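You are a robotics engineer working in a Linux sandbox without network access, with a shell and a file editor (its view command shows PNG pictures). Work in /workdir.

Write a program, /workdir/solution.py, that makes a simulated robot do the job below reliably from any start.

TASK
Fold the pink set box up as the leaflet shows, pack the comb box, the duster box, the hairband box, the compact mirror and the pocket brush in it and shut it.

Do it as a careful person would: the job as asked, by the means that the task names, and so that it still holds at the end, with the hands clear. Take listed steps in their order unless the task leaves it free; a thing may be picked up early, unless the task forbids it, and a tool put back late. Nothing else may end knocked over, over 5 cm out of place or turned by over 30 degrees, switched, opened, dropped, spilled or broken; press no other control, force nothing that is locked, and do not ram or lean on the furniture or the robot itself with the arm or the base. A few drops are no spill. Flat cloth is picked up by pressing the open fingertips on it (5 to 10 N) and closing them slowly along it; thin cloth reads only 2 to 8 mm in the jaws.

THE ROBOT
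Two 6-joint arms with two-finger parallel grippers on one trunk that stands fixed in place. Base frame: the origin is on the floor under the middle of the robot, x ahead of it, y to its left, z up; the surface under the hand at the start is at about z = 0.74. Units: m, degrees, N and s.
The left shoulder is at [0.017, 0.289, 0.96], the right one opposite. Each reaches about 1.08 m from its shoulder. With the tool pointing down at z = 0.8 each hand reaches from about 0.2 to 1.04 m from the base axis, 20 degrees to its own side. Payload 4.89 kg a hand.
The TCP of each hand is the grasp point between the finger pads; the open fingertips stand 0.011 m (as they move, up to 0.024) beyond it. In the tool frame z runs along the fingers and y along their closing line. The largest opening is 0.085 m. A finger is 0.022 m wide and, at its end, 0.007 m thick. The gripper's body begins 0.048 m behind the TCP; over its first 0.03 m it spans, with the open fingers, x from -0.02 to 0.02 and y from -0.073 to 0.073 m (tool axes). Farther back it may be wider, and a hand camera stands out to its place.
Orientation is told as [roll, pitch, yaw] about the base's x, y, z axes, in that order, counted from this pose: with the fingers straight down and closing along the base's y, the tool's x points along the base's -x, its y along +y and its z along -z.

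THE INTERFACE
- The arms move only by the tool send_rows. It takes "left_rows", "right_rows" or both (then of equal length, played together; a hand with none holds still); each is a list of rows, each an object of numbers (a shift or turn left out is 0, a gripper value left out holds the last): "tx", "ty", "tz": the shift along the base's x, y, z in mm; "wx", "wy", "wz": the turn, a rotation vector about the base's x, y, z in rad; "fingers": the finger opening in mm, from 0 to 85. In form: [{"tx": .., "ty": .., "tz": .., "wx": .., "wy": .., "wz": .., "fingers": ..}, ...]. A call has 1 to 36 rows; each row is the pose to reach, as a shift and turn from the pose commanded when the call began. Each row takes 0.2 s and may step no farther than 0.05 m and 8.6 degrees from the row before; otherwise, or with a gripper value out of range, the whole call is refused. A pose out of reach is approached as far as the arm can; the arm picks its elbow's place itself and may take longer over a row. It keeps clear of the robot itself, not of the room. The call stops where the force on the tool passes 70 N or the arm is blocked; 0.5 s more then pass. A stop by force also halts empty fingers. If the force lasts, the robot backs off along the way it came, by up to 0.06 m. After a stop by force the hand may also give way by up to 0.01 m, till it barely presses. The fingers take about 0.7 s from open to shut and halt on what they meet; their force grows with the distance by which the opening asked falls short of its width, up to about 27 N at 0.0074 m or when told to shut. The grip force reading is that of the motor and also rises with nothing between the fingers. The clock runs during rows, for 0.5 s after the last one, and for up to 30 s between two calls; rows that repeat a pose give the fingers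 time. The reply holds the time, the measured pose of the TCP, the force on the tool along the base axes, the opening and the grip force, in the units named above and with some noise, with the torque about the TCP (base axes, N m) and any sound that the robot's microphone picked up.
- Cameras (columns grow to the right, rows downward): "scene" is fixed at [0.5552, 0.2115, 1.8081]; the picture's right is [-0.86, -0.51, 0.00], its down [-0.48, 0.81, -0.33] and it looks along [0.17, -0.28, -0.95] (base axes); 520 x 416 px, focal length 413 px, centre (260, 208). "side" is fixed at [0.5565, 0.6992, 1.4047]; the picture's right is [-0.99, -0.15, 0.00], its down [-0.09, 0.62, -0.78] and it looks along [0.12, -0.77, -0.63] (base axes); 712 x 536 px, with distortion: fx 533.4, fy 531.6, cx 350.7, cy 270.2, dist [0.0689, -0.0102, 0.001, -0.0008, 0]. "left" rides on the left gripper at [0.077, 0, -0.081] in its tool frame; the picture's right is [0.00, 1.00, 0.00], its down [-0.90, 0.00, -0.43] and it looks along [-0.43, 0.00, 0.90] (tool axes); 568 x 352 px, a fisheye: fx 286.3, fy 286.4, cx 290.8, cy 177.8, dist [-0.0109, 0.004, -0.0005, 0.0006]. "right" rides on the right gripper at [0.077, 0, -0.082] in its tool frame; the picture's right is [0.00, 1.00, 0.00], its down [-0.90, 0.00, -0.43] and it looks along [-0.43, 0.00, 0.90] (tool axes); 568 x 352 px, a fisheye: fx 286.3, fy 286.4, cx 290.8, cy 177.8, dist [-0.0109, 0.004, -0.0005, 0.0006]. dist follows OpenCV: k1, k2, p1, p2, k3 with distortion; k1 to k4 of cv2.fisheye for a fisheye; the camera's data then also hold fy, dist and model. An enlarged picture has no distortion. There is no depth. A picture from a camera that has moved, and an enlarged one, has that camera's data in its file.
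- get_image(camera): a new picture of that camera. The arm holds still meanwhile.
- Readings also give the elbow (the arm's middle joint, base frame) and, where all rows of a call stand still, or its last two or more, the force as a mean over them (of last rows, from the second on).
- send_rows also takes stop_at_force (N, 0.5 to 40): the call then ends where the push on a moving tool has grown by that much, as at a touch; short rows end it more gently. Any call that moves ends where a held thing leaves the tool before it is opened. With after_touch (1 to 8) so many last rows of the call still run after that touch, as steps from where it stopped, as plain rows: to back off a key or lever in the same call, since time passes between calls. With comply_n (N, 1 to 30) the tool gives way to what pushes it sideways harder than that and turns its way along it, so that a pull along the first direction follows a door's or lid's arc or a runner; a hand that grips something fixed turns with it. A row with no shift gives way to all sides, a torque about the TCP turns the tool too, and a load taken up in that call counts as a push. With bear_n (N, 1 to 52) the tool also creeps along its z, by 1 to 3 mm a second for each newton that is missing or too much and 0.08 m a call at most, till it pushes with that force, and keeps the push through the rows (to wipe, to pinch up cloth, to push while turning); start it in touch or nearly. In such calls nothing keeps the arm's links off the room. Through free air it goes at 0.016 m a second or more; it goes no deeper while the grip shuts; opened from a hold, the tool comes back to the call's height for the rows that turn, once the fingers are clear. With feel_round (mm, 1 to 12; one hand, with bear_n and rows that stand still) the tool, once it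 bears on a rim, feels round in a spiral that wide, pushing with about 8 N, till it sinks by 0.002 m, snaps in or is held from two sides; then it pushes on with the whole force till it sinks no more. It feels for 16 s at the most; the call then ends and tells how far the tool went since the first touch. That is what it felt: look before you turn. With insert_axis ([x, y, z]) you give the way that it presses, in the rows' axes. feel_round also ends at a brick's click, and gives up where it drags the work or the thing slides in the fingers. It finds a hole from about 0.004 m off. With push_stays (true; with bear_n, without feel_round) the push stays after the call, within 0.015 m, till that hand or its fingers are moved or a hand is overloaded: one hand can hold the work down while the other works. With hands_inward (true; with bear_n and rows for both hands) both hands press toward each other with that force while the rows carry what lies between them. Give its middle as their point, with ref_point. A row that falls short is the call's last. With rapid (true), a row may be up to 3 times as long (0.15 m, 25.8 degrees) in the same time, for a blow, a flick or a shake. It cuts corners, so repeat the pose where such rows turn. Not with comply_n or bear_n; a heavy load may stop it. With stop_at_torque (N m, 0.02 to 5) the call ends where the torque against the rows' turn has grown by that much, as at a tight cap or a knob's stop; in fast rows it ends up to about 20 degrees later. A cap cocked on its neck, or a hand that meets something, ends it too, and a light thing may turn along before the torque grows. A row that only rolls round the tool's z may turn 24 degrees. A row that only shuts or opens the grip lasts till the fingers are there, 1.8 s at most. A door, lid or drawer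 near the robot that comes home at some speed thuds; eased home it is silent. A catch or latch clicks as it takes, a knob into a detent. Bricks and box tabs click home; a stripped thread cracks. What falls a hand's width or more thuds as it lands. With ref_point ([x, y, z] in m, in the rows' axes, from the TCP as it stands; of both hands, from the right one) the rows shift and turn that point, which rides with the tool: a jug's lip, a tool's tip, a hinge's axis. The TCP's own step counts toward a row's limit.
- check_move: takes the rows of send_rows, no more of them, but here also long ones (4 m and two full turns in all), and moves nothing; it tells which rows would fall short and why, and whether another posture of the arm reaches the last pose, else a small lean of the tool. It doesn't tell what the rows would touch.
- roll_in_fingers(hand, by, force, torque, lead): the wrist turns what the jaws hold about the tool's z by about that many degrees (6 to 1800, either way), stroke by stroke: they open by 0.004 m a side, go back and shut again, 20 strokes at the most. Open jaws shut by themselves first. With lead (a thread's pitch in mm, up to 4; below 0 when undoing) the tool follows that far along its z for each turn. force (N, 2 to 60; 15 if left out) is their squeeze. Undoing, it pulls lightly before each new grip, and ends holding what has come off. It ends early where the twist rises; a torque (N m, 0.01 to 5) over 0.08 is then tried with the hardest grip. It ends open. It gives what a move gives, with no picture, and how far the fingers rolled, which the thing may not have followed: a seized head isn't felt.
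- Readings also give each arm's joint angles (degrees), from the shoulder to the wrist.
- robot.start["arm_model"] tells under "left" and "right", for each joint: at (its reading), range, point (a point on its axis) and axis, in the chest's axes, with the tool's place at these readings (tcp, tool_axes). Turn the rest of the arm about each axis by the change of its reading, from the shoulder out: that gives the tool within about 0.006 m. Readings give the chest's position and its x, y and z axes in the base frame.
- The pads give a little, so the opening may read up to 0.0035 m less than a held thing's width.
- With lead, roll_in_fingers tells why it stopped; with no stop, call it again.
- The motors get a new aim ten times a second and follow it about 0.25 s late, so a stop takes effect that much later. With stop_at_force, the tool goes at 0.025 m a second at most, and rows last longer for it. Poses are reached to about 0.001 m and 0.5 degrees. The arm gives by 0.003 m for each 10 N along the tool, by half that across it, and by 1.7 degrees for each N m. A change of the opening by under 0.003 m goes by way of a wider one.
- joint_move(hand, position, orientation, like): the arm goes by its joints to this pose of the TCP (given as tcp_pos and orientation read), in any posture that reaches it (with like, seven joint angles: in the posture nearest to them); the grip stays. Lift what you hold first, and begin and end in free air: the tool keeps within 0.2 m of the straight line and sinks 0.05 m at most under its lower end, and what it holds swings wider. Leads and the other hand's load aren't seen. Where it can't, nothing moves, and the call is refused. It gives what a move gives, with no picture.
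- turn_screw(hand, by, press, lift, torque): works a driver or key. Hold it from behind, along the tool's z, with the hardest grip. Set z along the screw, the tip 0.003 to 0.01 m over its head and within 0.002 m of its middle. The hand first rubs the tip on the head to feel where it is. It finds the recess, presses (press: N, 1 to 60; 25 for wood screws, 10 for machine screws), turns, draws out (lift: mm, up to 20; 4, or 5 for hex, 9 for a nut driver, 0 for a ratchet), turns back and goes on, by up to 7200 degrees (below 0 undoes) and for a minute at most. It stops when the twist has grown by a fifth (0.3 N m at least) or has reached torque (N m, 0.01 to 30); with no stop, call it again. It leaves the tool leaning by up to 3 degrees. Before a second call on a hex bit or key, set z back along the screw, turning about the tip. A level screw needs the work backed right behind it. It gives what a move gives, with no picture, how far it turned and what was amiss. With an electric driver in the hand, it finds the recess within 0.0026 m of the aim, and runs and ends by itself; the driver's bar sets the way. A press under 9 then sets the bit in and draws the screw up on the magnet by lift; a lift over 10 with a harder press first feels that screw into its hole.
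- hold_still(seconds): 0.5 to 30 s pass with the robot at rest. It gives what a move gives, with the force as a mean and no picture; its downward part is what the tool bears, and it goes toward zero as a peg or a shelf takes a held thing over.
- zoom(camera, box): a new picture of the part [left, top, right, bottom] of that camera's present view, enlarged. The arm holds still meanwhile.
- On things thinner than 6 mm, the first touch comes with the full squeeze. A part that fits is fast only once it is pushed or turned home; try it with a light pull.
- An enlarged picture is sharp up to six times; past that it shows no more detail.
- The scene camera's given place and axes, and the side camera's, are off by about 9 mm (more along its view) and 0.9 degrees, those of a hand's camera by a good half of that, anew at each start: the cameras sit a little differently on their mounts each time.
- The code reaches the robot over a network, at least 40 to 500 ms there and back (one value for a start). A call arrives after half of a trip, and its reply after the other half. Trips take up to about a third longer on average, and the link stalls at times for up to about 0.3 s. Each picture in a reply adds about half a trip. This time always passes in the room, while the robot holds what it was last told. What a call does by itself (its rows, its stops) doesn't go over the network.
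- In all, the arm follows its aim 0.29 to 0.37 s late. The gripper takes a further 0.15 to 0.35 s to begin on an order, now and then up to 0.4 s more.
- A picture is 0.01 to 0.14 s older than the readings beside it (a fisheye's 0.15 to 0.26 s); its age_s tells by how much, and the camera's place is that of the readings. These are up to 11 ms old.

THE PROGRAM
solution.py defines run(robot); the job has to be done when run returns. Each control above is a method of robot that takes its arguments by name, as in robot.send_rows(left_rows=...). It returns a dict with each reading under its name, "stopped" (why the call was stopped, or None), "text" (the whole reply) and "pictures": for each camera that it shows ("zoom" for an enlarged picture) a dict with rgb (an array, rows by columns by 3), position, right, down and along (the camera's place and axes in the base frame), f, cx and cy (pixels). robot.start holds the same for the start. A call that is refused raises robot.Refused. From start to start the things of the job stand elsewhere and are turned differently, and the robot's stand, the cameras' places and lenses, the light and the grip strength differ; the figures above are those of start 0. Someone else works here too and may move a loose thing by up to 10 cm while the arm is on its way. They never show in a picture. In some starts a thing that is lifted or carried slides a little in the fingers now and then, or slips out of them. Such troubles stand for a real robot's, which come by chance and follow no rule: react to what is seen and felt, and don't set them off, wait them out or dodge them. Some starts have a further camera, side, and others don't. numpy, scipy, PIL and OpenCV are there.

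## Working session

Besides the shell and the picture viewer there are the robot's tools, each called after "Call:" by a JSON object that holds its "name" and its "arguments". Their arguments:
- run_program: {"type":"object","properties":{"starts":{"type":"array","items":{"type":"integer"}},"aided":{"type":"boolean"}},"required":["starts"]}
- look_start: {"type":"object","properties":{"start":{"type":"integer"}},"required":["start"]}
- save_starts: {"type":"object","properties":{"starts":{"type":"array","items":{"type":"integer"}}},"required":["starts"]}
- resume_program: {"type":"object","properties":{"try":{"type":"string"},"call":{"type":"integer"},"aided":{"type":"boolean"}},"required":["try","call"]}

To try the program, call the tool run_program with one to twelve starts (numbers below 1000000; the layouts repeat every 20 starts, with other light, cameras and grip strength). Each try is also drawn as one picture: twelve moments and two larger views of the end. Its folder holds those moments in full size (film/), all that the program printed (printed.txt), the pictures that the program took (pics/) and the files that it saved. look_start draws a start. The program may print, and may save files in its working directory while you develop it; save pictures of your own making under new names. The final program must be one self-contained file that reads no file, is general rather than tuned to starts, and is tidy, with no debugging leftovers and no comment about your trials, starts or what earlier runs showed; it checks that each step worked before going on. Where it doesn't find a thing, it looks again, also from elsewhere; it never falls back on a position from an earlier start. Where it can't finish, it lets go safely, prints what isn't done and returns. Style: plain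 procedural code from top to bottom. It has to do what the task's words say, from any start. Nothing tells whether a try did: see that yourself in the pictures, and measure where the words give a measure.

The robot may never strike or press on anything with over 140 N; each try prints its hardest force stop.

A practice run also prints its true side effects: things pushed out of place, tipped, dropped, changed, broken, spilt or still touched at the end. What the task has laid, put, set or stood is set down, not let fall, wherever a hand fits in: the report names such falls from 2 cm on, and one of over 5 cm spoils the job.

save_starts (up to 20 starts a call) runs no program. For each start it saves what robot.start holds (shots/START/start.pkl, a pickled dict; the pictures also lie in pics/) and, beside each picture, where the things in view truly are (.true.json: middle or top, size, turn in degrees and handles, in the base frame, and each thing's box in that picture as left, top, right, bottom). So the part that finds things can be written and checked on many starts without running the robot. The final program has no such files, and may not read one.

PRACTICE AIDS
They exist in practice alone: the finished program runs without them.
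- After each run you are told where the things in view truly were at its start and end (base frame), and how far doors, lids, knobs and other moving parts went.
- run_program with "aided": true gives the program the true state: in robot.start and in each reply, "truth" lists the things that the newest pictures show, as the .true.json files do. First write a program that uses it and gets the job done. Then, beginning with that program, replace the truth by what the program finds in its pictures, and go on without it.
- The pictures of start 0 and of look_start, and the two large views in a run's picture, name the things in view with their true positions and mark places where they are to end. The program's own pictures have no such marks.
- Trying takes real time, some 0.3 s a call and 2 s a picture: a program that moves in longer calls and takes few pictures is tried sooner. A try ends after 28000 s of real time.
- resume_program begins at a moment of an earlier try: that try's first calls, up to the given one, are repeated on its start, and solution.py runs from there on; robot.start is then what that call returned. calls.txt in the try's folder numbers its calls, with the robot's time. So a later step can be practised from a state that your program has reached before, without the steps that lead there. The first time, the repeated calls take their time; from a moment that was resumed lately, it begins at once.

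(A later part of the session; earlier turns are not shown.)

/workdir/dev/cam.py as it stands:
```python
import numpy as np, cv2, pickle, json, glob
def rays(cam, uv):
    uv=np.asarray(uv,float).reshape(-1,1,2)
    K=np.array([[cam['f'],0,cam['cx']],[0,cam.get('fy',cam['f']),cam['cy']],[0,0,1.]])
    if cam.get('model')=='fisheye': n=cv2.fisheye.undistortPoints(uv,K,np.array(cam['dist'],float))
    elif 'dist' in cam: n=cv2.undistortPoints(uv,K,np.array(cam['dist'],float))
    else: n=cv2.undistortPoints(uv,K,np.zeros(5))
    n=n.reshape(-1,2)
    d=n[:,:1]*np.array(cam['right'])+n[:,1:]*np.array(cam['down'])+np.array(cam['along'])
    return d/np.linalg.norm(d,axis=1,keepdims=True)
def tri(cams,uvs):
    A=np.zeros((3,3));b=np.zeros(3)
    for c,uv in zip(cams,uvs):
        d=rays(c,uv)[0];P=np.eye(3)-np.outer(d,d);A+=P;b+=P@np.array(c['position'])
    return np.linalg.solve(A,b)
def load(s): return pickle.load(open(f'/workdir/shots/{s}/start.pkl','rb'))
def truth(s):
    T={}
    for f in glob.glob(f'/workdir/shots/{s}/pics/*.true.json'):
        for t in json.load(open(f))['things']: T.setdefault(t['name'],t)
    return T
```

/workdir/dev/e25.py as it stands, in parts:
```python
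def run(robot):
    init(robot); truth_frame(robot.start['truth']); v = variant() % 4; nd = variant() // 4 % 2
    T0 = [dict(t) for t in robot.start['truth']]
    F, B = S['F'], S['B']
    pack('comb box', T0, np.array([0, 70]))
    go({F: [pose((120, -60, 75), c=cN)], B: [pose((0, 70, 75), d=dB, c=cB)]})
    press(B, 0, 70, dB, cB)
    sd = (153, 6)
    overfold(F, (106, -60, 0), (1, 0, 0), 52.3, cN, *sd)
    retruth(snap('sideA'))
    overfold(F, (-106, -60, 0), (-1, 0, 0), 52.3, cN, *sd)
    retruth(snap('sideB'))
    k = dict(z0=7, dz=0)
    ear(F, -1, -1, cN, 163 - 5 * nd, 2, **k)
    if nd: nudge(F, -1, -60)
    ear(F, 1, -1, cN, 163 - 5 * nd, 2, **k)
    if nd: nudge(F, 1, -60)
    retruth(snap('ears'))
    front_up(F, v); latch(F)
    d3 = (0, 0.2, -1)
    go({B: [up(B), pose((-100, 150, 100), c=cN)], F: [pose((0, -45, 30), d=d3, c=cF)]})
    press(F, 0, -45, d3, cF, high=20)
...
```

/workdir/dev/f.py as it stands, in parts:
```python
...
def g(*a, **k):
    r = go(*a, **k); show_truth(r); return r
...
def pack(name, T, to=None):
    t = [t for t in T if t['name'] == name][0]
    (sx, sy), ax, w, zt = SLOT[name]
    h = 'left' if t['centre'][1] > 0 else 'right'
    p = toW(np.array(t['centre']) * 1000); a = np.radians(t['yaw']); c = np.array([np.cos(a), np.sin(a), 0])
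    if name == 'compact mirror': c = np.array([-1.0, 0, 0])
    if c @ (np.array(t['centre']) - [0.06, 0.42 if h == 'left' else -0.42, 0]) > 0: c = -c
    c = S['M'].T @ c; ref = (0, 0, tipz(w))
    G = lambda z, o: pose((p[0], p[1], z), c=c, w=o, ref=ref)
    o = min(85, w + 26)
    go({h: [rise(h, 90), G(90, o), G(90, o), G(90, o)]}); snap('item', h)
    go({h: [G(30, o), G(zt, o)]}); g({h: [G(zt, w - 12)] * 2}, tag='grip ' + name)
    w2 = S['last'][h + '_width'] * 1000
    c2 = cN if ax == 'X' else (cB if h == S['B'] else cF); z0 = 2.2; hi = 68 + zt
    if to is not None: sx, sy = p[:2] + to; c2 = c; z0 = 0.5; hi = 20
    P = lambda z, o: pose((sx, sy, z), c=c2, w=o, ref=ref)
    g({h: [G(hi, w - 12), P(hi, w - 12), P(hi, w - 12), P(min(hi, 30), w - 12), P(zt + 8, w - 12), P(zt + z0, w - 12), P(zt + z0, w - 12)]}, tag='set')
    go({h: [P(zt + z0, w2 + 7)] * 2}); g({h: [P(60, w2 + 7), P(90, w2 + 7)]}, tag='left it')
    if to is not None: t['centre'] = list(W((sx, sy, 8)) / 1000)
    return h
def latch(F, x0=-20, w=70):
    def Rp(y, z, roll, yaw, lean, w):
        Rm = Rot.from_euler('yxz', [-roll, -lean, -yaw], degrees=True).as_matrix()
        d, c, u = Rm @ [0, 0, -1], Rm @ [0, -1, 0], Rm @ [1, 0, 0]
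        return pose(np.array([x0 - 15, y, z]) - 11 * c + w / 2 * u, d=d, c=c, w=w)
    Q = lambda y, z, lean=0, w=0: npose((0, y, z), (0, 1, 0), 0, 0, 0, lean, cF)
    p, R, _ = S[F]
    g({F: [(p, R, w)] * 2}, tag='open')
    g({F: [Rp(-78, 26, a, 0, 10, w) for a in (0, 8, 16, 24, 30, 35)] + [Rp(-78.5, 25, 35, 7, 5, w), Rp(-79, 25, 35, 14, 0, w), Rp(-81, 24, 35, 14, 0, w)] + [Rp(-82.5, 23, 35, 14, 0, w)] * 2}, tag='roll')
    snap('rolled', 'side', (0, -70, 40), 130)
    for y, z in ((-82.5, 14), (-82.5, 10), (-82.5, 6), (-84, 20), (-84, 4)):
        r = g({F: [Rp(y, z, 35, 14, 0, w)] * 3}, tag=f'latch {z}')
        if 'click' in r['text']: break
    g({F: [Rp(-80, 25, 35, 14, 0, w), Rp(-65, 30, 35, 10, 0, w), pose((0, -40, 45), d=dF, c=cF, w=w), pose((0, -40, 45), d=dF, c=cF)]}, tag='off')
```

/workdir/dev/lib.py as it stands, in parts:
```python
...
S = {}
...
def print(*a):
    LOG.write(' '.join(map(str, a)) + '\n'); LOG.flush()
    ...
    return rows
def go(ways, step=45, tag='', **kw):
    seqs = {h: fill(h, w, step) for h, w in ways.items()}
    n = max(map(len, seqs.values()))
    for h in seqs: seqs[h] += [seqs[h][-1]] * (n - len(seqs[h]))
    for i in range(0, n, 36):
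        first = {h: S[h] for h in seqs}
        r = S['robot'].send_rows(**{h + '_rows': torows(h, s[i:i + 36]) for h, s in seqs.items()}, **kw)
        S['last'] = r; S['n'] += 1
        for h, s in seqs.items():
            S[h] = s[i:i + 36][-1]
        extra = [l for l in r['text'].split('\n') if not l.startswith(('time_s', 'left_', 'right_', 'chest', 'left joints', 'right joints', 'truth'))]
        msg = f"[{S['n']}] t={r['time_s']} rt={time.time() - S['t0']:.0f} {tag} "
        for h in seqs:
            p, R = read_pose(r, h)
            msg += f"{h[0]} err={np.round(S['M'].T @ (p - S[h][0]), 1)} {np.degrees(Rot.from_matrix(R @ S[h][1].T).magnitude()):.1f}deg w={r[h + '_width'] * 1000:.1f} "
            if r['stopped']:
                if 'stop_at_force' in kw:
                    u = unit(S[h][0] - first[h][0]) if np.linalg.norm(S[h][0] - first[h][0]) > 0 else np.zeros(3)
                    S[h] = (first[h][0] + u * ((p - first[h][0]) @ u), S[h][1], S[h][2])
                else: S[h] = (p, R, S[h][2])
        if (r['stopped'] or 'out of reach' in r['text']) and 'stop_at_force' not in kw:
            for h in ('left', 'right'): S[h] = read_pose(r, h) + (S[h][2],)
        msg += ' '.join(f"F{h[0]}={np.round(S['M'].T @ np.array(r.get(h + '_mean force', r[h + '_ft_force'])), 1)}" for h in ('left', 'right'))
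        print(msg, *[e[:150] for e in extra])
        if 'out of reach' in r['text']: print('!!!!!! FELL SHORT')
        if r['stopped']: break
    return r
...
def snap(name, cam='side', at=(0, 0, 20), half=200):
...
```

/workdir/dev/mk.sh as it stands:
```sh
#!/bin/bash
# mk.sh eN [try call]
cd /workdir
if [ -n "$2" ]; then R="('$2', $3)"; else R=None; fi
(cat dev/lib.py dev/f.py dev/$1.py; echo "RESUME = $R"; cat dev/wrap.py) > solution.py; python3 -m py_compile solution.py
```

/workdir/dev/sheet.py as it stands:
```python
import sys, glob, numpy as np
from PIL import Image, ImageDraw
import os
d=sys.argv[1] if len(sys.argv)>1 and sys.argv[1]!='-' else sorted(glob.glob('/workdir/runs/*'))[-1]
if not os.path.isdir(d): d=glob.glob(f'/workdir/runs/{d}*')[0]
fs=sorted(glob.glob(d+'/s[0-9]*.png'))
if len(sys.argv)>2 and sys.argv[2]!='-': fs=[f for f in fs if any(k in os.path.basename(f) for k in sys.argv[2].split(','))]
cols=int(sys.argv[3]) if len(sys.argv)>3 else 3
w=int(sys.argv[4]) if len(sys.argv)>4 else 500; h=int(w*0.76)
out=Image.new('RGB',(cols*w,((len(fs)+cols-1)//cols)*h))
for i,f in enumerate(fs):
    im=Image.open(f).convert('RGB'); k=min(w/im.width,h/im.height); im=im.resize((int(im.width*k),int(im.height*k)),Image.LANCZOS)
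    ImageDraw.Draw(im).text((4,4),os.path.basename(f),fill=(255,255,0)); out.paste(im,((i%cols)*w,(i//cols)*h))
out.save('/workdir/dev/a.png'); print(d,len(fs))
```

View /workdir/dev/a.png

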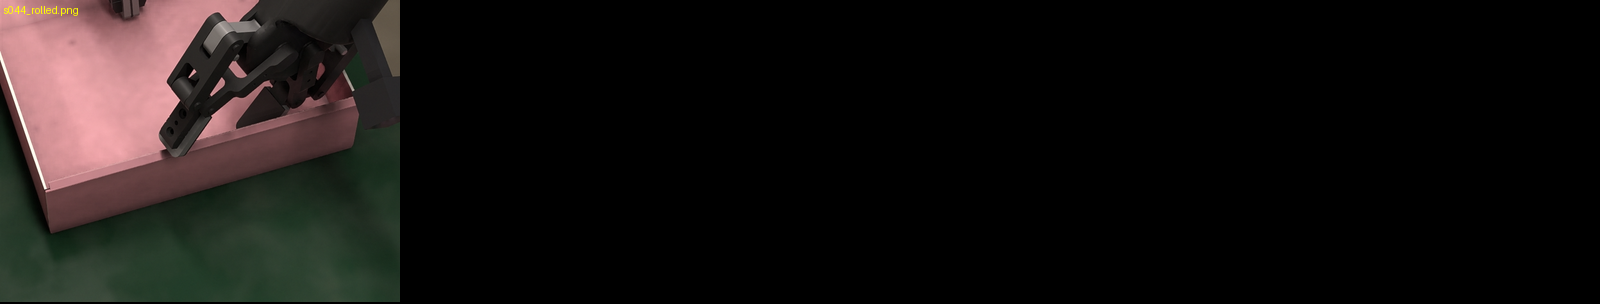

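```bash
cd /workdir; python3 - <<'E'
s=open('dev/lib.py').read()
s=s.replace("""def go(ways, step=45, tag='', **kw):
""","""def go(ways, step=45, tag='', **kw):
    old = {h: S[h] for h in ('left', 'right')}
    r = go1(ways, step, tag, **kw)
    for k in range(2):
        if r['stopped'] and 'held thing' in r['text'] and not S.get('holding'):
            import re
            n = int(re.search(r'stopped in row (\\d+)', r['text']).group(1)) - 1 + S['i0']
            r = go1({h: S['seqs'][h][n:] if h in S['seqs'] else [old[h]] for h in old}, step, tag + ' again', **kw)
    return r
def go1(ways, step=45, tag='', **kw):
""")
s=s.replace("""        first = {h: S[h] for h in seqs}
""","""        first = {h: S[h] for h in seqs}; S['seqs'] = seqs; S['i0'] = i
""")
open('dev/lib.py','w').write(s)
s=open('dev/f.py').read()
s=s.replace("""    for y, z in ((-82.5, 14), (-82.5, 10), (-82.5, 6), (-84, 20), (-84, 4)):
        r = g({F: [Rp(y, z, 35, 14, 0, w)] * 3}, tag=f'latch {z}')
        if 'click' in r['text']: break
""","""    for y, z in ((-82.5, 6), (-82.5, 2), (-82.5, -2), (-82.5, -6), (-82.5, -10), (-84, -14)):
        r = g({F: [Rp(y, z, 35, 14, 0, w)] * 3}, tag=f'latch {z}')
        if 'click' in r['text']: break
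    else: raise RuntimeError('no click')
""").replace("    snap('rolled', 'side', (0, -70, 40), 130)\n","")
s=s.replace("""    w2 = S['last'][h + '_width'] * 1000
""","""    w2 = S['last'][h + '_width'] * 1000; S['holding'] = True
""").replace("""    go({h: [P(zt + z0, w2 + 7)] * 2});""","""    S['holding'] = False
    go({h: [P(zt + z0, w2 + 7)] * 2});""")
open('dev/f.py','w').write(s)
E
sed -i 's/nd = variant() \/\/ 4 % 2/nd = 1/; s/163 - 5 \* nd/161/g' dev/e25.py; dev/mk.sh e25; for s in 34 114 134; do python3 dev/lg.py 031_start$s 50 135 | grep -E "grip|set|left it|ridge|pinch|raise|packed" | cut -c1-150; done
```

```text
88 set w=27.5 r(1,2,7) | iw=87 fw=44 rs=90 wt=34 ls=90
90 left it w=34.0  | box(-2, -1, 0) iw=76 wt=32 fw=41 ls=89
103 set w=54.2  | fw=47
105 left it w=61.7  | ls=84
115 ridge w=60.3 l(-4,-2,12)  | iw=85 wt=35 fw=45 lfe=90
116 pinch w=2.0 l(-4,-2,12)  | flap=80
117 raise w=2.0 l(-2,-4,10)  | box(0, 2, 7) flap=31 fw=47 lfe=93 rfe=92 lid=64 ls=89
92 set w=27.4 r(-3,1,9) | rfe=92 iw=90 fw=38 rs=89 wt=33 lfe=89 ls=90
94 left it w=34.6  | iw=76 rfe=86 wt=31 fw=41 lfe=85 ls=88
118 snap packed | fw=46
119 ridge w=60.1 l(-8,-2,17)  | iw=86 wt=35 fw=43 lfe=87
120 pinch w=1.9 l(-7,-2,16)  | flap=80 rfe=88
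121 raise w=1.9 l(-0,-6,11)  | box(2, 3, 8) flap=31 rfe=90 lfe=90 lid=68
92 set w=27.8 r(-0,1,7) | rfe=92 iw=88 fw=38 rs=89 wt=35 lfe=89 ls=90
94 left it w=35.0  | iw=76 rfe=86 wt=33 fw=41 lfe=85 ls=88
99 set w=28.7 stopped in row 13 (right hand): the held thing left the tool; the commanded pose is now the measured one | 
101 left it w=46.7  | box(-51, -48, 0)
107 set w=54.0 l(-2,-2,10)  | lbe=92 ls=90 lfe=87
109 left it w=61.2  | lbe=91
114 set w=38.6 l(1,-0,2)  | rbe=69
118 snap packed | fw=48
119 ridge w=60.9 l(-2,-1,18)  | iw=83 wt=37 fw=46 rfe=88
120 pinch w=1.9 l(-1,-1,18) r(-0,-2,1) | flap=79
121 raise w=1.9 l(1,-7,14)  | box(0, 2, 8) flap=32 lfe=100 rfe=104 lid=65
```

Call:
{"name": "run_program", "arguments": {"starts": [14,34,54,74], "aided": true}}

```text
start 14: the program ran to its end; ended at 366 s after 145 calls; force stops 0; side effects: travel box lid is still touched; picture: runs/032_start14/film.png
truly, at the start (base frame, m): pink set box middle [0.641, -0.034, 0.741], turned 171.0 degrees; comb box middle [0.564, -0.443, 0.748], turned 78.0 degrees; pink set box inside top [0.641, -0.035, 0.742], turned 171.0 degrees; duster box middle [0.946, -0.357, 0.753], turned 47.0 degrees; hairband box middle [0.911, -0.478, 0.751], turned -51.0 degrees; compact mirror middle [0.588, 0.223, 0.748], turned 15.0 degrees; pocket brush middle [0.728, 0.32, 0.752], turned 104.0 degrees; pink set box right front ear middle [0.528, 0.097, 0.741], turned to -0.0 degrees (shut 90.0, open 0.0); pink set box wall top middle [0.663, 0.104, 0.741], turned to -0.0 degrees (shut 90.0, open 0.0); pink set box inner wall middle [0.667, 0.131, 0.741], turned to -0.0 degrees (shut 90.0, open 0.0); pink set box front wall middle [0.658, 0.076, 0.741], turned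 to -0.0 degrees (shut 90.0, open 0.0); pink set box right side middle [0.511, -0.013, 0.741], turned to 0.0 degrees (shut 90.0, open 0.0); pink set box left front ear middle [0.789, 0.056, 0.741], turned to -0.0 degrees (shut 90.0, open 0.0); pink set box right back ear middle [0.494, -0.122, 0.741], turned to 0.0 degrees (shut 90.0, open 0.0); pink set box back wall middle [0.624, -0.143, 0.741], turned to -0.0 degrees (shut 90.0, open 0.0); pink set box left side middle [0.772, -0.054, 0.741], turned to 0.0 degrees (shut 90.0, open 0.0)
truly, at the end (base frame, m): pink set box middle [0.648, -0.022, 0.741], turned 172.0 degrees; comb box middle [0.611, -0.01, 0.75], turned -8.0 degrees; pink set box inside top [0.648, -0.023, 0.742], turned 172.0 degrees; duster box middle [0.613, 0.031, 0.755], turned -8.0 degrees; hairband box middle [0.702, 0.007, 0.753], turned 82.0 degrees; compact mirror middle [0.689, -0.068, 0.75], turned -84.0 degrees; pocket brush middle [0.603, -0.061, 0.754], turned 172.0 degrees; pink set box lid flap middle [0.638, -0.092, 0.951], turned to 62.6 degrees (shut 90.0, open 0.0); pink set box lid middle [0.633, -0.124, 0.863], turned to 43.9 degrees (shut 90.0, open 0.0); pink set box right lid wing middle [0.536, -0.089, 0.864], turned to 93.8 degrees (shut 90.0, open 0.0); pink set box left lid wing middle [0.736, -0.118, 0.864], turned to 94.2 degrees (shut 90.0, open 0.0); pink set box wall top middle [0.66, 0.06, 0.793], turned to 85.8 degrees (shut 90.0, open 0.0); pink set box back wall middle [0.633, -0.12, 0.762], turned to 54.3 degrees (shut 90.0, open 0.0); pink set box inner wall middle [0.66, 0.057, 0.768], turned to 93.4 degrees (shut 90.0, open 0.0); pink set box right back ear middle [0.559, -0.091, 0.767], turned to 91.3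 degrees (shut 90.0, open 0.0); pink set box left back ear middle [0.714, -0.115, 0.767], turned to 89.9 degrees (shut 90.0, open 0.0)
truly, parts that move: pink set box right front ear turns from 90 (shut) to 0 (open) degrees: -0 at the start, -37.4 to 157.7 on the way, 89.6 at the end; pink set box wall top turns from 90 (shut) to 0 (open) degrees: -0 at the start, -0 to 88.1 on the way, 85.8 at the end; pink set box inner wall turns from 90 (shut) to 0 (open) degrees: -0 at the start, -0 to 139 on the way, 93.4 at the end; pink set box front wall turns from 90 (shut) to 0 (open) degrees: -0 at the start, -0 to 90.7 on the way, 89.5 at the end; pink set box right side turns from 90 (shut) to 0 (open) degrees: 0 at the start, 0 to 152.1 on the way, 90 at the end; pink set box left front ear turns from 90 (shut) to 0 (open) degrees: -0 at the start, -31.3 to 154.5 on the way, 89.6 at the end; pink set box right back ear turns from 90 (shut) to 0 (open) degrees: 0 at the start, -37.3 to 161.1 on the way, 91.3 at the end; pink set box back wall turns from 90 (shut) to 0 (open) degrees: -0 at the start, -0.3 to 90.5 on the way, 54.3 at the end

start 34: the program ran to its end; ended at 340 s after 145 calls; force stops 0; side effects: none; picture: runs/032_start34/film.png
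truly, at the start (base frame, m): pink set box middle [0.641, -0.034, 0.741], turned 171.0 degrees; comb box middle [0.564, -0.443, 0.748], turned 78.0 degrees; pink set box inside top [0.641, -0.035, 0.742], turned 171.0 degrees; duster box middle [0.946, -0.357, 0.753], turned 47.0 degrees; hairband box middle [0.911, -0.478, 0.751], turned -51.0 degrees; compact mirror middle [0.588, 0.223, 0.748], turned 15.0 degrees; pocket brush middle [0.728, 0.32, 0.752], turned 104.0 degrees; pink set box inner wall middle [0.667, 0.131, 0.741], turned to -0.0 degrees (shut 90.0, open 0.0); pink set box wall top middle [0.663, 0.104, 0.741], turned to -0.0 degrees (shut 90.0, open 0.0); pink set box right lid wing middle [0.485, -0.233, 0.741], turned to 0.0 degrees (shut 90.0, open 0.0); pink set box lid middle [0.607, -0.249, 0.741], turned to 0.0 degrees (shut 90.0, open 0.0); pink set box lid flap middle [0.591, -0.35, 0.741], turned to 0.0 degrees (shut 90.0, open 0.0); pink set box front wall middle [0.658, 0.076, 0.741], turned to -0.0 degrees (shut 90.0, open 0.0); pink set box right front ear middle [0.528, 0.097, 0.741], turned to -0.0 degrees (shut 90.0, open 0.0); pink set box left front ear middle [0.789, 0.056, 0.741], turned to -0.0 degrees (shut 90.0, open 0.0); pink set box back wall middle [0.624, -0.143, 0.741], turned to -0.0 degrees (shut 90.0, open 0.0)
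truly, at the end (base frame, m): pink set box middle [0.649, -0.025, 0.741], turned 171.0 degrees; comb box middle [0.613, -0.019, 0.75], turned -9.0 degrees; pink set box inside top [0.649, -0.026, 0.742], turned 171.0 degrees; duster box middle [0.613, 0.025, 0.755], turned -10.0 degrees; hairband box middle [0.704, 0.001, 0.753], turned 81.0 degrees; compact mirror middle [0.688, -0.073, 0.75], turned -85.0 degrees; pocket brush middle [0.604, -0.066, 0.754], turned 172.0 degrees; pink set box wall top middle [0.662, 0.056, 0.793], turned to 83.1 degrees (shut 90.0, open 0.0); pink set box lid middle [0.648, -0.03, 0.79], turned to 93.2 degrees (shut 90.0, open 0.0); pink set box front wall middle [0.662, 0.059, 0.767], turned to 89.5 degrees (shut 90.0, open 0.0); pink set box inner wall middle [0.661, 0.054, 0.768], turned to 96.0 degrees (shut 90.0, open 0.0); pink set box lid flap middle [0.661, 0.051, 0.765], turned to 86.8 degrees (shut 90.0, open 0.0); pink set box left front ear middle [0.738, 0.044, 0.767], turned to 89.6 degrees (shut 90.0, open 0.0); pink set box right front ear middle [0.586, 0.068, 0.767], turned to 89.6 degrees (shut 90.0, open 0.0); pink set box left lid wing middle [0.749, -0.043, 0.769], turned to 92.5 degrees (shut 90.0, open 0.0); pink set box right lid wing middle [0.548, -0.011, 0.769], turned to 92.9 degrees (shut 90.0, open 0.0)
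truly, parts that move: pink set box inner wall turns from 90 (shut) to 0 (open) degrees: -0 at the start, -0 to 138.1 on the way, 96 at the end; pink set box wall top turns from 90 (shut) to 0 (open) degrees: -0 at the start, -0 to 88.1 on the way, 83.1 at the end; pink set box right lid wing turns from 90 (shut) to 0 (open) degrees: 0 at the start, 0 to 161.4 on the way, 92.9 at the end; pink set box lid turns from 90 (shut) to 0 (open) degrees: 0 at the start, -0.3 to 93.2 on the way, 93.2 at the end; pink set box lid flap turns from 90 (shut) to 0 (open) degrees: 0 at the start, 0 to 117.2 on the way, 86.8 at the end; pink set box front wall turns from 90 (shut) to 0 (open) degrees: -0 at the start, -0 to 90.6 on the way, 89.5 at the end; pink set box right front ear turns from 90 (shut) to 0 (open) degrees: -0 at the start, -34.4 to 156.4 on the way, 89.6 at the end; pink set box left front ear turns from 90 (shut) to 0 (open) degrees: -0 at the start, -27.7 to 154 on the way, 89.6 at the end

start 54: the program ran to its end; ended at 339 s after 144 calls; force stops 1, the hardest at 70 N; side effects: none; picture: runs/032_start54/film.png
truly, at the start (base frame, m): pink set box middle [0.641, -0.034, 0.741], turned 171.0 degrees; comb box middle [0.564, -0.443, 0.748], turned 78.0 degrees; pink set box inside top [0.641, -0.035, 0.742], turned 171.0 degrees; duster box middle [0.946, -0.357, 0.753], turned 47.0 degrees; hairband box middle [0.911, -0.478, 0.751], turned -51.0 degrees; compact mirror middle [0.588, 0.223, 0.748], turned 15.0 degrees; pocket brush middle [0.728, 0.32, 0.752], turned 104.0 degrees; pink set box lid flap middle [0.591, -0.35, 0.741], turned to 0.0 degrees (shut 90.0, open 0.0); pink set box lid middle [0.607, -0.249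, 0.741], turned to 0.0 degrees (shut 90.0, open 0.0); pink set box right front ear middle [0.528, 0.097, 0.741], turned to -0.0 degrees (shut 90.0, open 0.0); pink set box right lid wing middle [0.485, -0.233, 0.741], turned to 0.0 degrees (shut 90.0, open 0.0); pink set box wall top middle [0.663, 0.104, 0.741], turned to -0.0 degrees (shut 90.0, open 0.0); pink set box front wall middle [0.658, 0.076, 0.741], turned to -0.0 degrees (shut 90.0, open 0.0); pink set box inner wall middle [0.667, 0.131, 0.741], turned to -0.0 degrees (shut 90.0, open 0.0); pink set box right side middle [0.511, -0.013, 0.741], turned to 0.0 degrees (shut 90.0, open 0.0); pink set box left lid wing middle [0.728, -0.271, 0.741], turned to 0.0 degrees (shut 90.0, open 0.0)
truly, at the end (base frame, m): pink set box middle [0.652, -0.027, 0.741], turned 172.0 degrees; comb box middle [0.53, -0.532, 0.748], turned 80.0 degrees; pink set box inside top [0.651, -0.028, 0.742], turned 172.0 degrees; duster box middle [0.618, 0.023, 0.755], turned -7.0 degrees; hairband box middle [0.707, -0.002, 0.753], turned 82.0 degrees; compact mirror middle [0.691, -0.073, 0.75], turned -83.0 degrees; pocket brush middle [0.602, -0.068, 0.754], turned 173.0 degrees; pink set box wall top middle [0.663, 0.055, 0.793], turned to 85.4 degrees (shut 90.0, open 0.0); pink set box lid middle [0.651, -0.031, 0.79], turned to 92.4 degrees (shut 90.0, open 0.0); pink set box front wall middle [0.664, 0.057, 0.767], turned to 89.5 degrees (shut 90.0, open 0.0); pink set box inner wall middle [0.663, 0.052, 0.768], turned to 93.8 degrees (shut 90.0, open 0.0); pink set box lid flap middle [0.663, 0.049, 0.765], turned to 87.8 degrees (shut 90.0, open 0.0); pink set box right front ear middle [0.587, 0.066, 0.767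], turned to 89.6 degrees (shut 90.0, open 0.0); pink set box left front ear middle [0.74, 0.044, 0.767], turned to 89.6 degrees (shut 90.0, open 0.0); pink set box right lid wing middle [0.552, -0.013, 0.769], turned to 94.4 degrees (shut 90.0, open 0.0); pink set box left lid wing middle [0.752, -0.042, 0.769], turned to 93.9 degrees (shut 90.0, open 0.0)
truly, parts that move: pink set box lid flap turns from 90 (shut) to 0 (open) degrees: 0 at the start, 0 to 118.8 on the way, 87.8 at the end; pink set box lid turns from 90 (shut) to 0 (open) degrees: 0 at the start, -0.9 to 92.4 on the way, 92.4 at the end; pink set box right front ear turns from 90 (shut) to 0 (open) degrees: -0 at the start, -42.5 to 158.8 on the way, 89.6 at the end; pink set box right lid wing turns from 90 (shut) to 0 (open) degrees: 0 at the start, 0 to 164 on the way, 94.4 at the end; pink set box wall top turns from 90 (shut) to 0 (open) degrees: -0 at the start, -0 to 88.1 on the way, 85.4 at the end; pink set box front wall turns from 90 (shut) to 0 (open) degrees: -0 at the start, -0 to 90.6 on the way, 89.5 at the end; pink set box inner wall turns from 90 (shut) to 0 (open) degrees: -0 at the start, -0.1 to 139 on the way, 93.8 at the end; pink set box right side turns from 90 (shut) to 0 (open) degrees: 0 at the start, -0.1 to 153.2 on the way, 89.1 at the end

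start 74: the program ran to its end; ended at 377 s after 145 calls; force stops 0; side effects: none; picture: runs/032_start74/film.png
truly, at the start (base frame, m): pink set box middle [0.641, -0.034, 0.741], turned 171.0 degrees; comb box middle [0.564, -0.443, 0.748], turned 78.0 degrees; pink set box inside top [0.641, -0.035, 0.742], turned 171.0 degrees; duster box middle [0.946, -0.357, 0.753], turned 47.0 degrees; hairband box middle [0.911, -0.478, 0.751], turned -51.0 degrees; compact mirror middle [0.588, 0.223, 0.748], turned 15.0 degrees; pocket brush middle [0.728, 0.32, 0.752], turned 104.0 degrees; pink set box right lid wing middle [0.485, -0.233, 0.741], turned to 0.0 degrees (shut 90.0, open 0.0); pink set box lid middle [0.607, -0.249, 0.741], turned to 0.0 degrees (shut 90.0, open 0.0); pink set box lid flap middle [0.591, -0.35, 0.741], turned to 0.0 degrees (shut 90.0, open 0.0); pink set box right front ear middle [0.528, 0.097, 0.741], turned to -0.0 degrees (shut 90.0, open 0.0); pink set box inner wall middle [0.667, 0.131, 0.741], turned to -0.0 degrees (shut 90.0, open 0.0); pink set box wall top middle [0.663, 0.104, 0.741], turned to -0.0 degrees (shut 90.0, open 0.0); pink set box right back ear middle [0.494, -0.122, 0.741], turned to 0.0 degrees (shut 90.0, open 0.0); pink set box front wall middle [0.658, 0.076, 0.741], turned to -0.0 degrees (shut 90.0, open 0.0); pink set box back wall middle [0.624, -0.143, 0.741], turned to -0.0 degrees (shut 90.0, open 0.0)
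truly, at the end (base frame, m): pink set box middle [0.645, -0.031, 0.741], turned 172.0 degrees; comb box middle [0.61, -0.018, 0.75], turned -8.0 degrees; pink set box inside top [0.645, -0.032, 0.742], turned 172.0 degrees; duster box middle [0.612, 0.02, 0.755], turned -8.0 degrees; hairband box middle [0.701, -0.004, 0.753], turned 82.0 degrees; compact mirror middle [0.689, -0.076, 0.75], turned -84.0 degrees; pocket brush middle [0.604, -0.072, 0.754], turned 172.0 degrees; pink set box wall top middle [0.657, 0.051, 0.793], turned to 85.9 degrees (shut 90.0, open 0.0); pink set box lid middle [0.644, -0.036, 0.79], turned to 94.2 degrees (shut 90.0, open 0.0); pink set box front wall middle [0.657, 0.053, 0.767], turned to 89.5 degrees (shut 90.0, open 0.0); pink set box inner wall middle [0.657, 0.048, 0.768], turned to 93.3 degrees (shut 90.0, open 0.0); pink set box lid flap middle [0.656, 0.045, 0.765], turned to 85.7 degrees (shut 90.0, open 0.0); pink set box right front ear middle [0.581, 0.062, 0.767], turned to 89.6 degrees (shut 90.0, open 0.0); pink set box left front ear middle [0.733, 0.04, 0.767], turned to 89.6 degrees (shut 90.0, open 0.0); pink set box left lid wing middle [0.745, -0.048, 0.769], turned to 94.6 degrees (shut 90.0, open 0.0); pink set box right lid wing middle [0.545, -0.019, 0.769], turned to 94.4 degrees (shut 90.0, open 0.0)
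truly, parts that move: pink set box right lid wing turns from 90 (shut) to 0 (open) degrees: 0 at the start, 0 to 163.2 on the way, 94.4 at the end; pink set box lid turns from 90 (shut) to 0 (open) degrees: 0 at the start, -0.3 to 94.2 on the way, 94.2 at the end; pink set box lid flap turns from 90 (shut) to 0 (open) degrees: 0 at the start, 0 to 106.1 on the way, 85.7 at the end; pink set box right front ear turns from 90 (shut) to 0 (open) degrees: -0 at the start, -30.9 to 156.3 on the way, 89.6 at the end; pink set box inner wall turns from 90 (shut) to 0 (open) degrees: -0 at the start, -0 to 138.4 on the way, 93.3 at the end; pink set box wall top turns from 90 (shut) to 0 (open) degrees: -0 at the start, -0 to 88.1 on the way, 85.9 at the end; pink set box right back ear turns from 90 (shut) to 0 (open) degrees: 0 at the start, -30.9 to 159.2 on the way, 90.8 at the end; pink set box front wall turns from 90 (shut) to 0 (open) degrees: -0 at the start, -0 to 90.6 on the way, 89.5 at the end
```

```bash
cd /workdir; for s in 14 34 54 74; do python3 dev/lg.py 032_start$s 36 50 | grep -E "==|latch" | cut -c1-120; python3 dev/lg.py 032_start$s 116 | sed 's/stops so far: 1, the hardest at 70 N//' | cut -c1-150; done; grep -E "stopped in" runs/032_start54/log.txt | cut -c1-220; python3 dev/sheet.py 032_start74 packed,lidrest,up,close,tucked,home,end 4 400
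```

```text
== 032_start14
44 latch 6 w=71.9 l(-3,9,15) r(-0,-1,19) | wt=54 iw=125
45 latch 2 w=72.5 l(-4,10,22) r(0,-1,18) | wt=65 iw=115
46 latch -2 w=71.9 l(-4,7,25) r(1,-1,18) heard: click, click | wt=88 iw=92
== 032_start14
118 pinch w=2.0 l(-3,-1,12) r(-0,-2,0) | flap=79
119 raise w=2.0 l(-2,-1,10)  | flap=39 lid=19
124 snap lidrest | flap=58 lid=6
126 up l(-1,-1,8)  | lid=19
130 down  | lid=65 bw=90
132 touch  | flap=67
134 tuck (67, 113, 33) l(0,-2,1) r(-1,2,0) | flap=113
135 tuck (76, 110, 26) l(-2,-2,1) r(-1,2,-0) | flap=110
136 tuck (80, 100, 18) r(-0,2,1) | flap=101
138 over  | box(0, -2, 0) bw=87 flap=63 lid=42
139 home l(1,-2,2) r(-0,2,-0) | bw=85 lid=45
142   | box(0, -10, 0) bw=54
== 032_start34
44 latch 6 w=73.6 l(-4,12,15) r(0,-2,22) | wt=54 iw=125
45 latch 2 w=73.8 l(-7,9,22) r(1,-2,21) | wt=64 iw=116
46 latch -2 w=73.6 l(-4,9,25) r(1,-2,21) | wt=86 iw=95
47 latch -6 w=74.8 l(-4,7,31) r(1,-2,21) heard: click, click | wt=88 iw=92
== 032_start34
119 pinch w=2.1 l(-3,-1,14) r(0,2,0) | flap=80
120 raise w=2.1 l(-2,-2,13) r(2,-0,0) | flap=39 lid=19
125 snap lidrest | flap=57 lid=5
127 up l(1,-1,11)  | lid=18
129 slide l(0,-1,11) r(-0,2,1) | bw=90 lbe=90
131 down r(1,-1,2) | box(0, -4, 0) lid=64
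133 touch l(-2,-1,1)  | flap=75
134 tuck (67, 113, 33) l(1,-2,1)  | flap=117 lid=69 bw=88
135 tuck (76, 110, 26) l(-1,-2,-1) r(-2,2,12) | flap=115 lid=74 bw=90
136 tuck (80, 100, 18) l(-0,-3,-1) r(-2,2,16) | flap=110 lid=80
138 stop l(1,-2,0) r(-1,0,6) | flap=88 lid=92
142   | flap=87
== 032_start54
44 latch 6 w=73.1 l(-5,11,15) r(-0,-1,20) | wt=54 iw=126
45 latch 2 w=74.4 l(-5,8,23) r(0,-1,19) | wt=62 iw=118
46 latch -2 w=74.5 l(-7,8,26) r(1,-1,19) heard: click, click | wt=88 iw=92 rs=89
== 032_start54
117 ridge w=60.1 l(1,-1,4)  | 
118 pinch w=2.1 l(-0,-1,2) r(0,-1,2)  | box(0, 3, 0) flap=80
119 raise w=2.1 l(-0,-1,3) r(1,1,3)  | box(2, 2, 0) flap=41 lid=13
121  w=2.1 l(0,-1,3) r(1,-3,-2)  | 
122  w=70.1 l(0,0,3)  | 
123  l(-2,-1,4)  | 
124 snap lidrest | flap=57 lid=-1
125  l(-0,-1,3)  | 
126 up l(0,-1,4) r(0,2,0)  | lid=18
128 slide l(-0,-0,3) r(-0,2,1)  | lid=17 bw=90
129   | 
130 down r(0,2,1)  | box(1, -2, 0) lid=65
132 touch  | flap=69
133 tuck (67, 113, 33) l(1,-2,0) r(2,2,2)  | flap=119 lid=68
134 tuck (76, 110, 26) l(-1,-2,0) r(3,4,6)  | lid=78
135 tuck (80, 100, 18) l(-0,-3,0) r(-1,4,10)  | flap=112 lid=82
137 stop  | box(0, -2, 0) flap=92 lid=88
138 home l(1,-2,-0) r(-1,9,17)  | lid=92 flap=89
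141   | box(1, -2, 0)
== 032_start74
44 latch 6 w=72.4 l(-5,10,16) r(-0,-1,19) | wt=54 iw=125
45 latch 2 w=73.1 l(-3,9,21) r(-0,-2,19) | wt=67 iw=113
46 latch -2 w=73.1 l(-4,8,25) r(0,-2,19) | wt=88 iw=93
47 latch -6 w=74.6 l(-4,7,33) r(1,-2,18) heard: click, click | 
== 032_start74
119 pinch w=2.1 l(-3,-0,12)  | flap=80
120 raise w=2.1 l(-2,-1,11) r(0,1,3) | flap=39 lid=18
125 snap lidrest | flap=58 lid=5
127 up l(-1,-2,9)  | lid=18
131 down  | lid=66 bw=90
133 touch  | flap=65
134 tuck (67, 113, 33) l(0,-2,-0) r(0,2,2) | flap=106 lid=74
135 tuck (76, 110, 26) l(1,-2,-0) r(-0,2,3) | flap=104 lid=83 bw=87
136 tuck (80, 100, 18)  | lid=88 flap=91
138 stop  | 
139 home r(-0,7,18) | lid=92 flap=89
142   | lid=94 flap=86
[47] t=111.1 rt=276 off l err=[-11.2 -17.4 -12.6] 38.5deg w=70.0 Fl=[ 1.1 -0.2  0.9] Fr=[-0.9  0.4  3.8] stopped in row 4 (left hand): the held thing left the tool; the commanded pose is now the measured one
[82] t=201.3 rt=494 grip comb box r err=[ 2.3  1.4 13.8] 1.6deg w=21.9 Fl=[-0. -0. -0.] Fr=[-9.9 -0.9 28.9] stops so far: 1, the hardest at 70 N stopped in row 1 (right hand): the force on the tool passed its limit at 70
/workdir/runs/032_start74 8
```

View /workdir/dev/a.png

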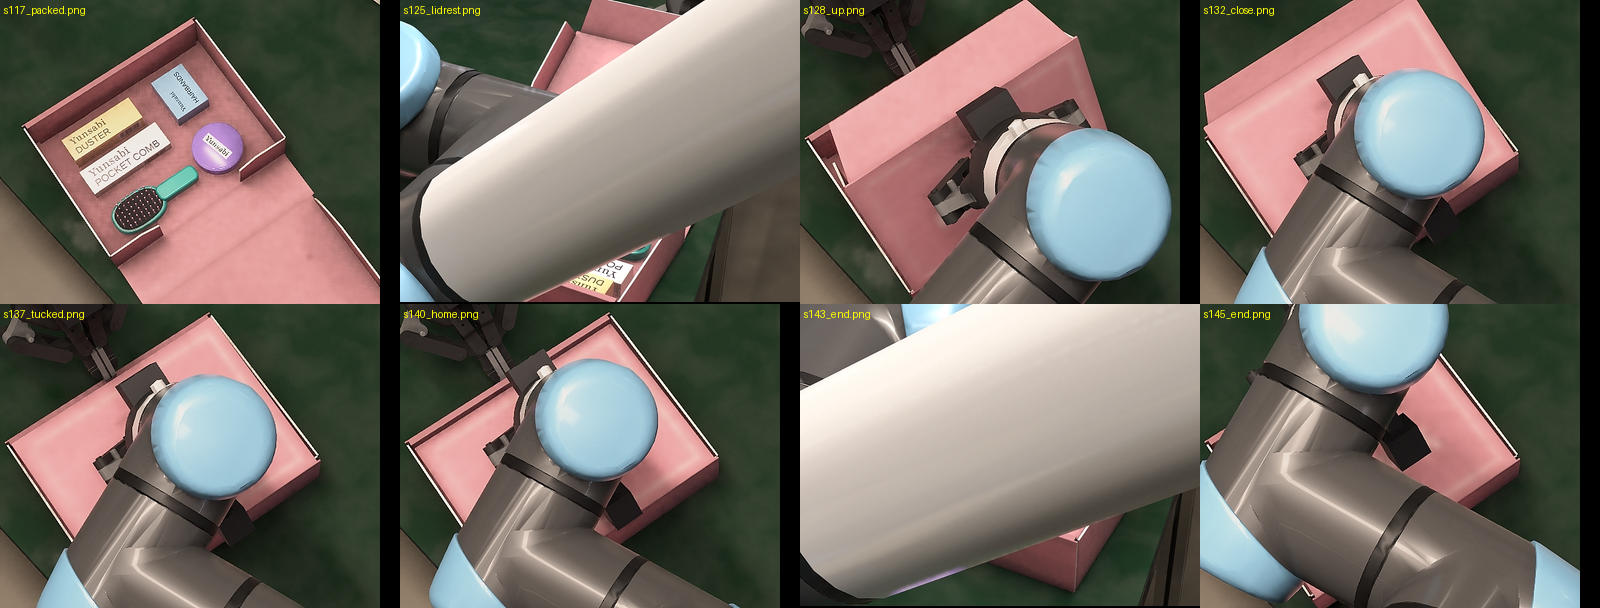

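```bash
cd /workdir
python3 - <<'E'
import sys; sys.path.insert(0,'dev')
from cam import *
from PIL import Image, ImageDraw
W=Image.new('RGB',(5*390,4*312))
for s in range(20):
    im=Image.fromarray(load(s)['pictures']['scene']['rgb']).resize((390,312)); ImageDraw.Draw(im).text((3,3),str(s),fill='yellow')
    W.paste(im,(s%5*390,s//5*312))
W.save('dev/a.png')
st=load(0); print({k:(v if k!='rgb' else v.shape) for k,v in st['pictures']['left'].items()}); print(st['arm_model']['left']); print([k for k in st])
E
```

```text
{'position': array([0.4703, 0.1211, 1.1113]), 'right': array([-0.0018,  1.    , -0.0024]), 'down': array([0.9028, 0.0027, 0.4301]), 'along': array([ 0.4301, -0.0014, -0.9028]), 'f': 286.3, 'cx': 290.8, 'cy': 177.8, 'fy': 286.4, 'dist': array([-0.0109,  0.004 , -0.0005,  0.0006]), 'model': 'fisheye', 'age_s': 0.174, 'rgb': (352, 568, 3)}
{'at': [18.08, 10.71, 0.0, 94.88, 105.62, 89.99, 18.09], 'range': [[-170.0, 170.0], [-95.0, 112.0], [0.0, 0.0], [2.0, 164.0], [-66.0, 273.0], [-170.0, 170.0], [-175.0, 175.0]], 'point': [[0.06, 0.42, 0.0], [0.0172, 0.2888, 0.0], [0.0172, 0.2888, 0.0], [0.1329, 0.3888, 0.4176], [0.4919, 0.2717, 0.3122], [0.4525, 0.1509, 0.3122], [0.5476, 0.1199, 0.2122]], 'axis': [[0.0, 0.0, -1.0], [0.3103, 0.9506, 0.0], [0.0, 0.0, 0.0], [0.3103, 0.9506, 0.0], [-0.3103, -0.9506, 0.0], [0.9506, -0.3103, 0.0003], [-0.0003, 0.0003, 1.0]], 'slides': [False, False, False, False, False, False, False], 'tcp': [0.5476, 0.1198, 0.0702], 'tool_axes': [[-1.0, -0.0002, -0.0003], [-0.0002, 1.0, -0.0003], [0.0003, -0.0003, -1.0]]}
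['stopped', 'text', 'time_s', 'left_tcp_pos', 'left_orientation', 'left_ft_force', 'left_moment', 'left_width', 'left_gripper_force', 'left_joint angles', 'left_elbow', 'right_tcp_pos', 'right_orientation', 'right_ft_force', 'right_moment', 'right_width', 'right_gripper_force', 'right_joint angles', 'right_elbow', 'chest position', 'chest axes', 'pictures', 'arm_model']
```

View /workdir/dev/a.png

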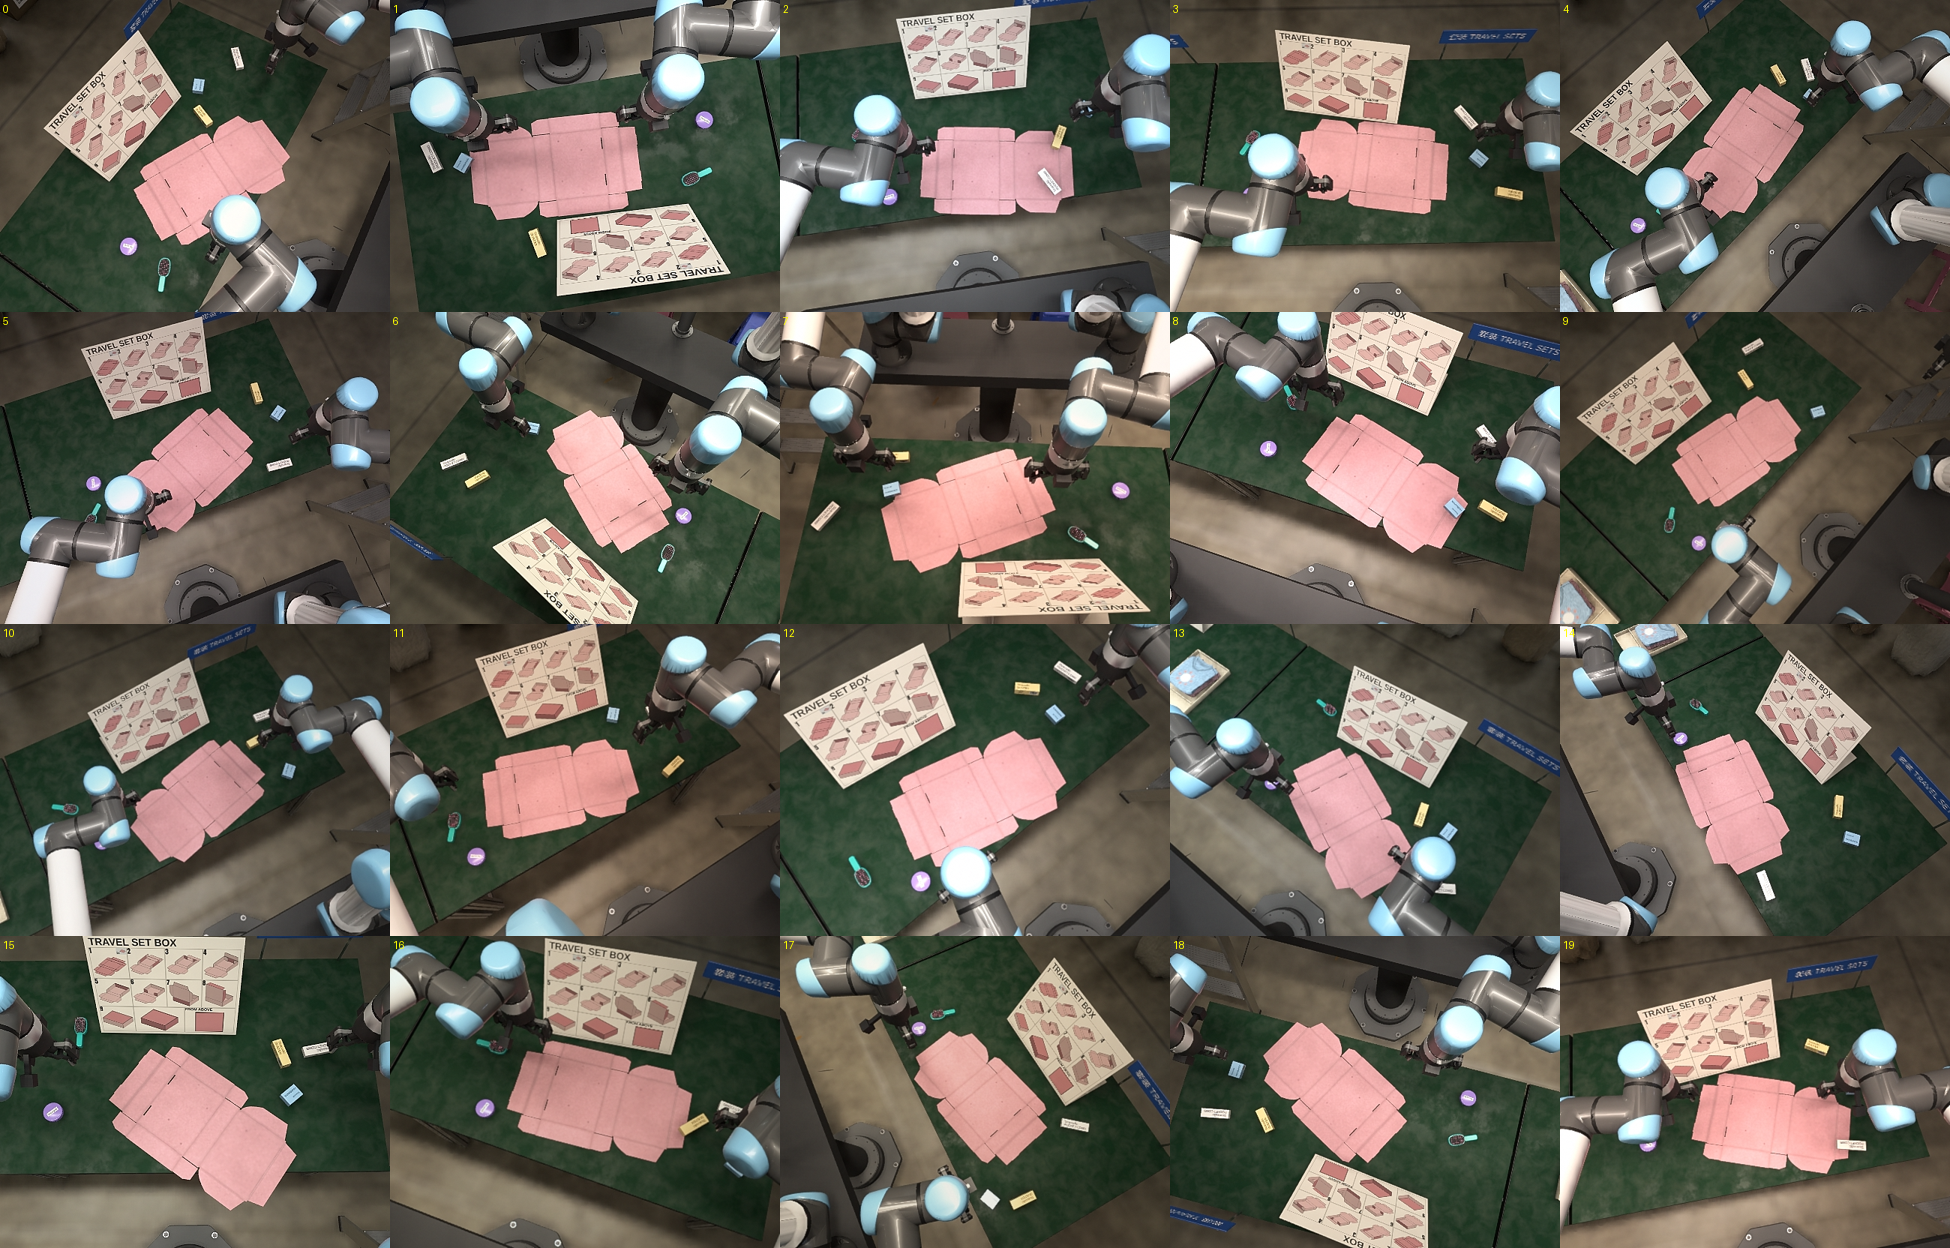

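```bash
cd /workdir; cat > dev/rec.py <<'E'
import pickle, numpy as np
def rec(run):
    out=[]
    with open(f'/workdir/runs/{run}/rec.pkl','rb') as f:
        out.append(('start',pickle.load(f)))
        while True:
            try: out.append(pickle.load(f))
            except EOFError: return out
E
python3 - <<'E'
import sys; sys.path.insert(0,'dev')
from rec import *
import cv2
from PIL import Image
R=rec('030_start34')
pics=[(i,n,r) for i,(n,r) in enumerate(R) if n=='get_image'][:2]
ims=[list(r['pictures'].values())[0]['rgb'] for i,n,r in pics]
R=rec('032_start74')
ims+=[list(r['pictures'].values())[0]['rgb'] for (n,r) in R if n=='get_image'][1:7]
ims=[cv2.resize(i,(568,352)) for i in ims]
while len(ims)<9: ims.append(ims[0]*0)
Image.fromarray(np.vstack([np.hstack(ims[k:k+3]) for k in (0,3,6)])).save('dev/a.png')
E
cat dev/rect.py
```

```text
import json, numpy as np, cv2
from PIL import Image
R='runs/002_start15/pics/'
cam=json.load(open(R+'008_zoom.json')); im=np.array(Image.open(R+'008_zoom.png').convert('RGB'))
c=np.array([0.581,0.011,0.742]); yaw=np.radians(144.0)
X=np.array([np.cos(yaw),np.sin(yaw),0]);Y=np.array([-np.sin(yaw),np.cos(yaw),0])
s=2.5
xs=np.arange(-200,200,1/s); ys=np.arange(-230,370,1/s)
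P=c+(ys[None,:,None]*Y+xs[:,None,None]*X)/1000
d=P-np.array(cam['position'])
u=cam['cx']+cam['f']*(d@cam['right'])/(d@cam['along']); v=cam['cy']+cam['f']*(d@cam['down'])/(d@cam['along'])
out=cv2.remap(im,u.astype('f4'),v.astype('f4'),cv2.INTER_CUBIC)
Image.fromarray(out).save('dev/a.png')
```

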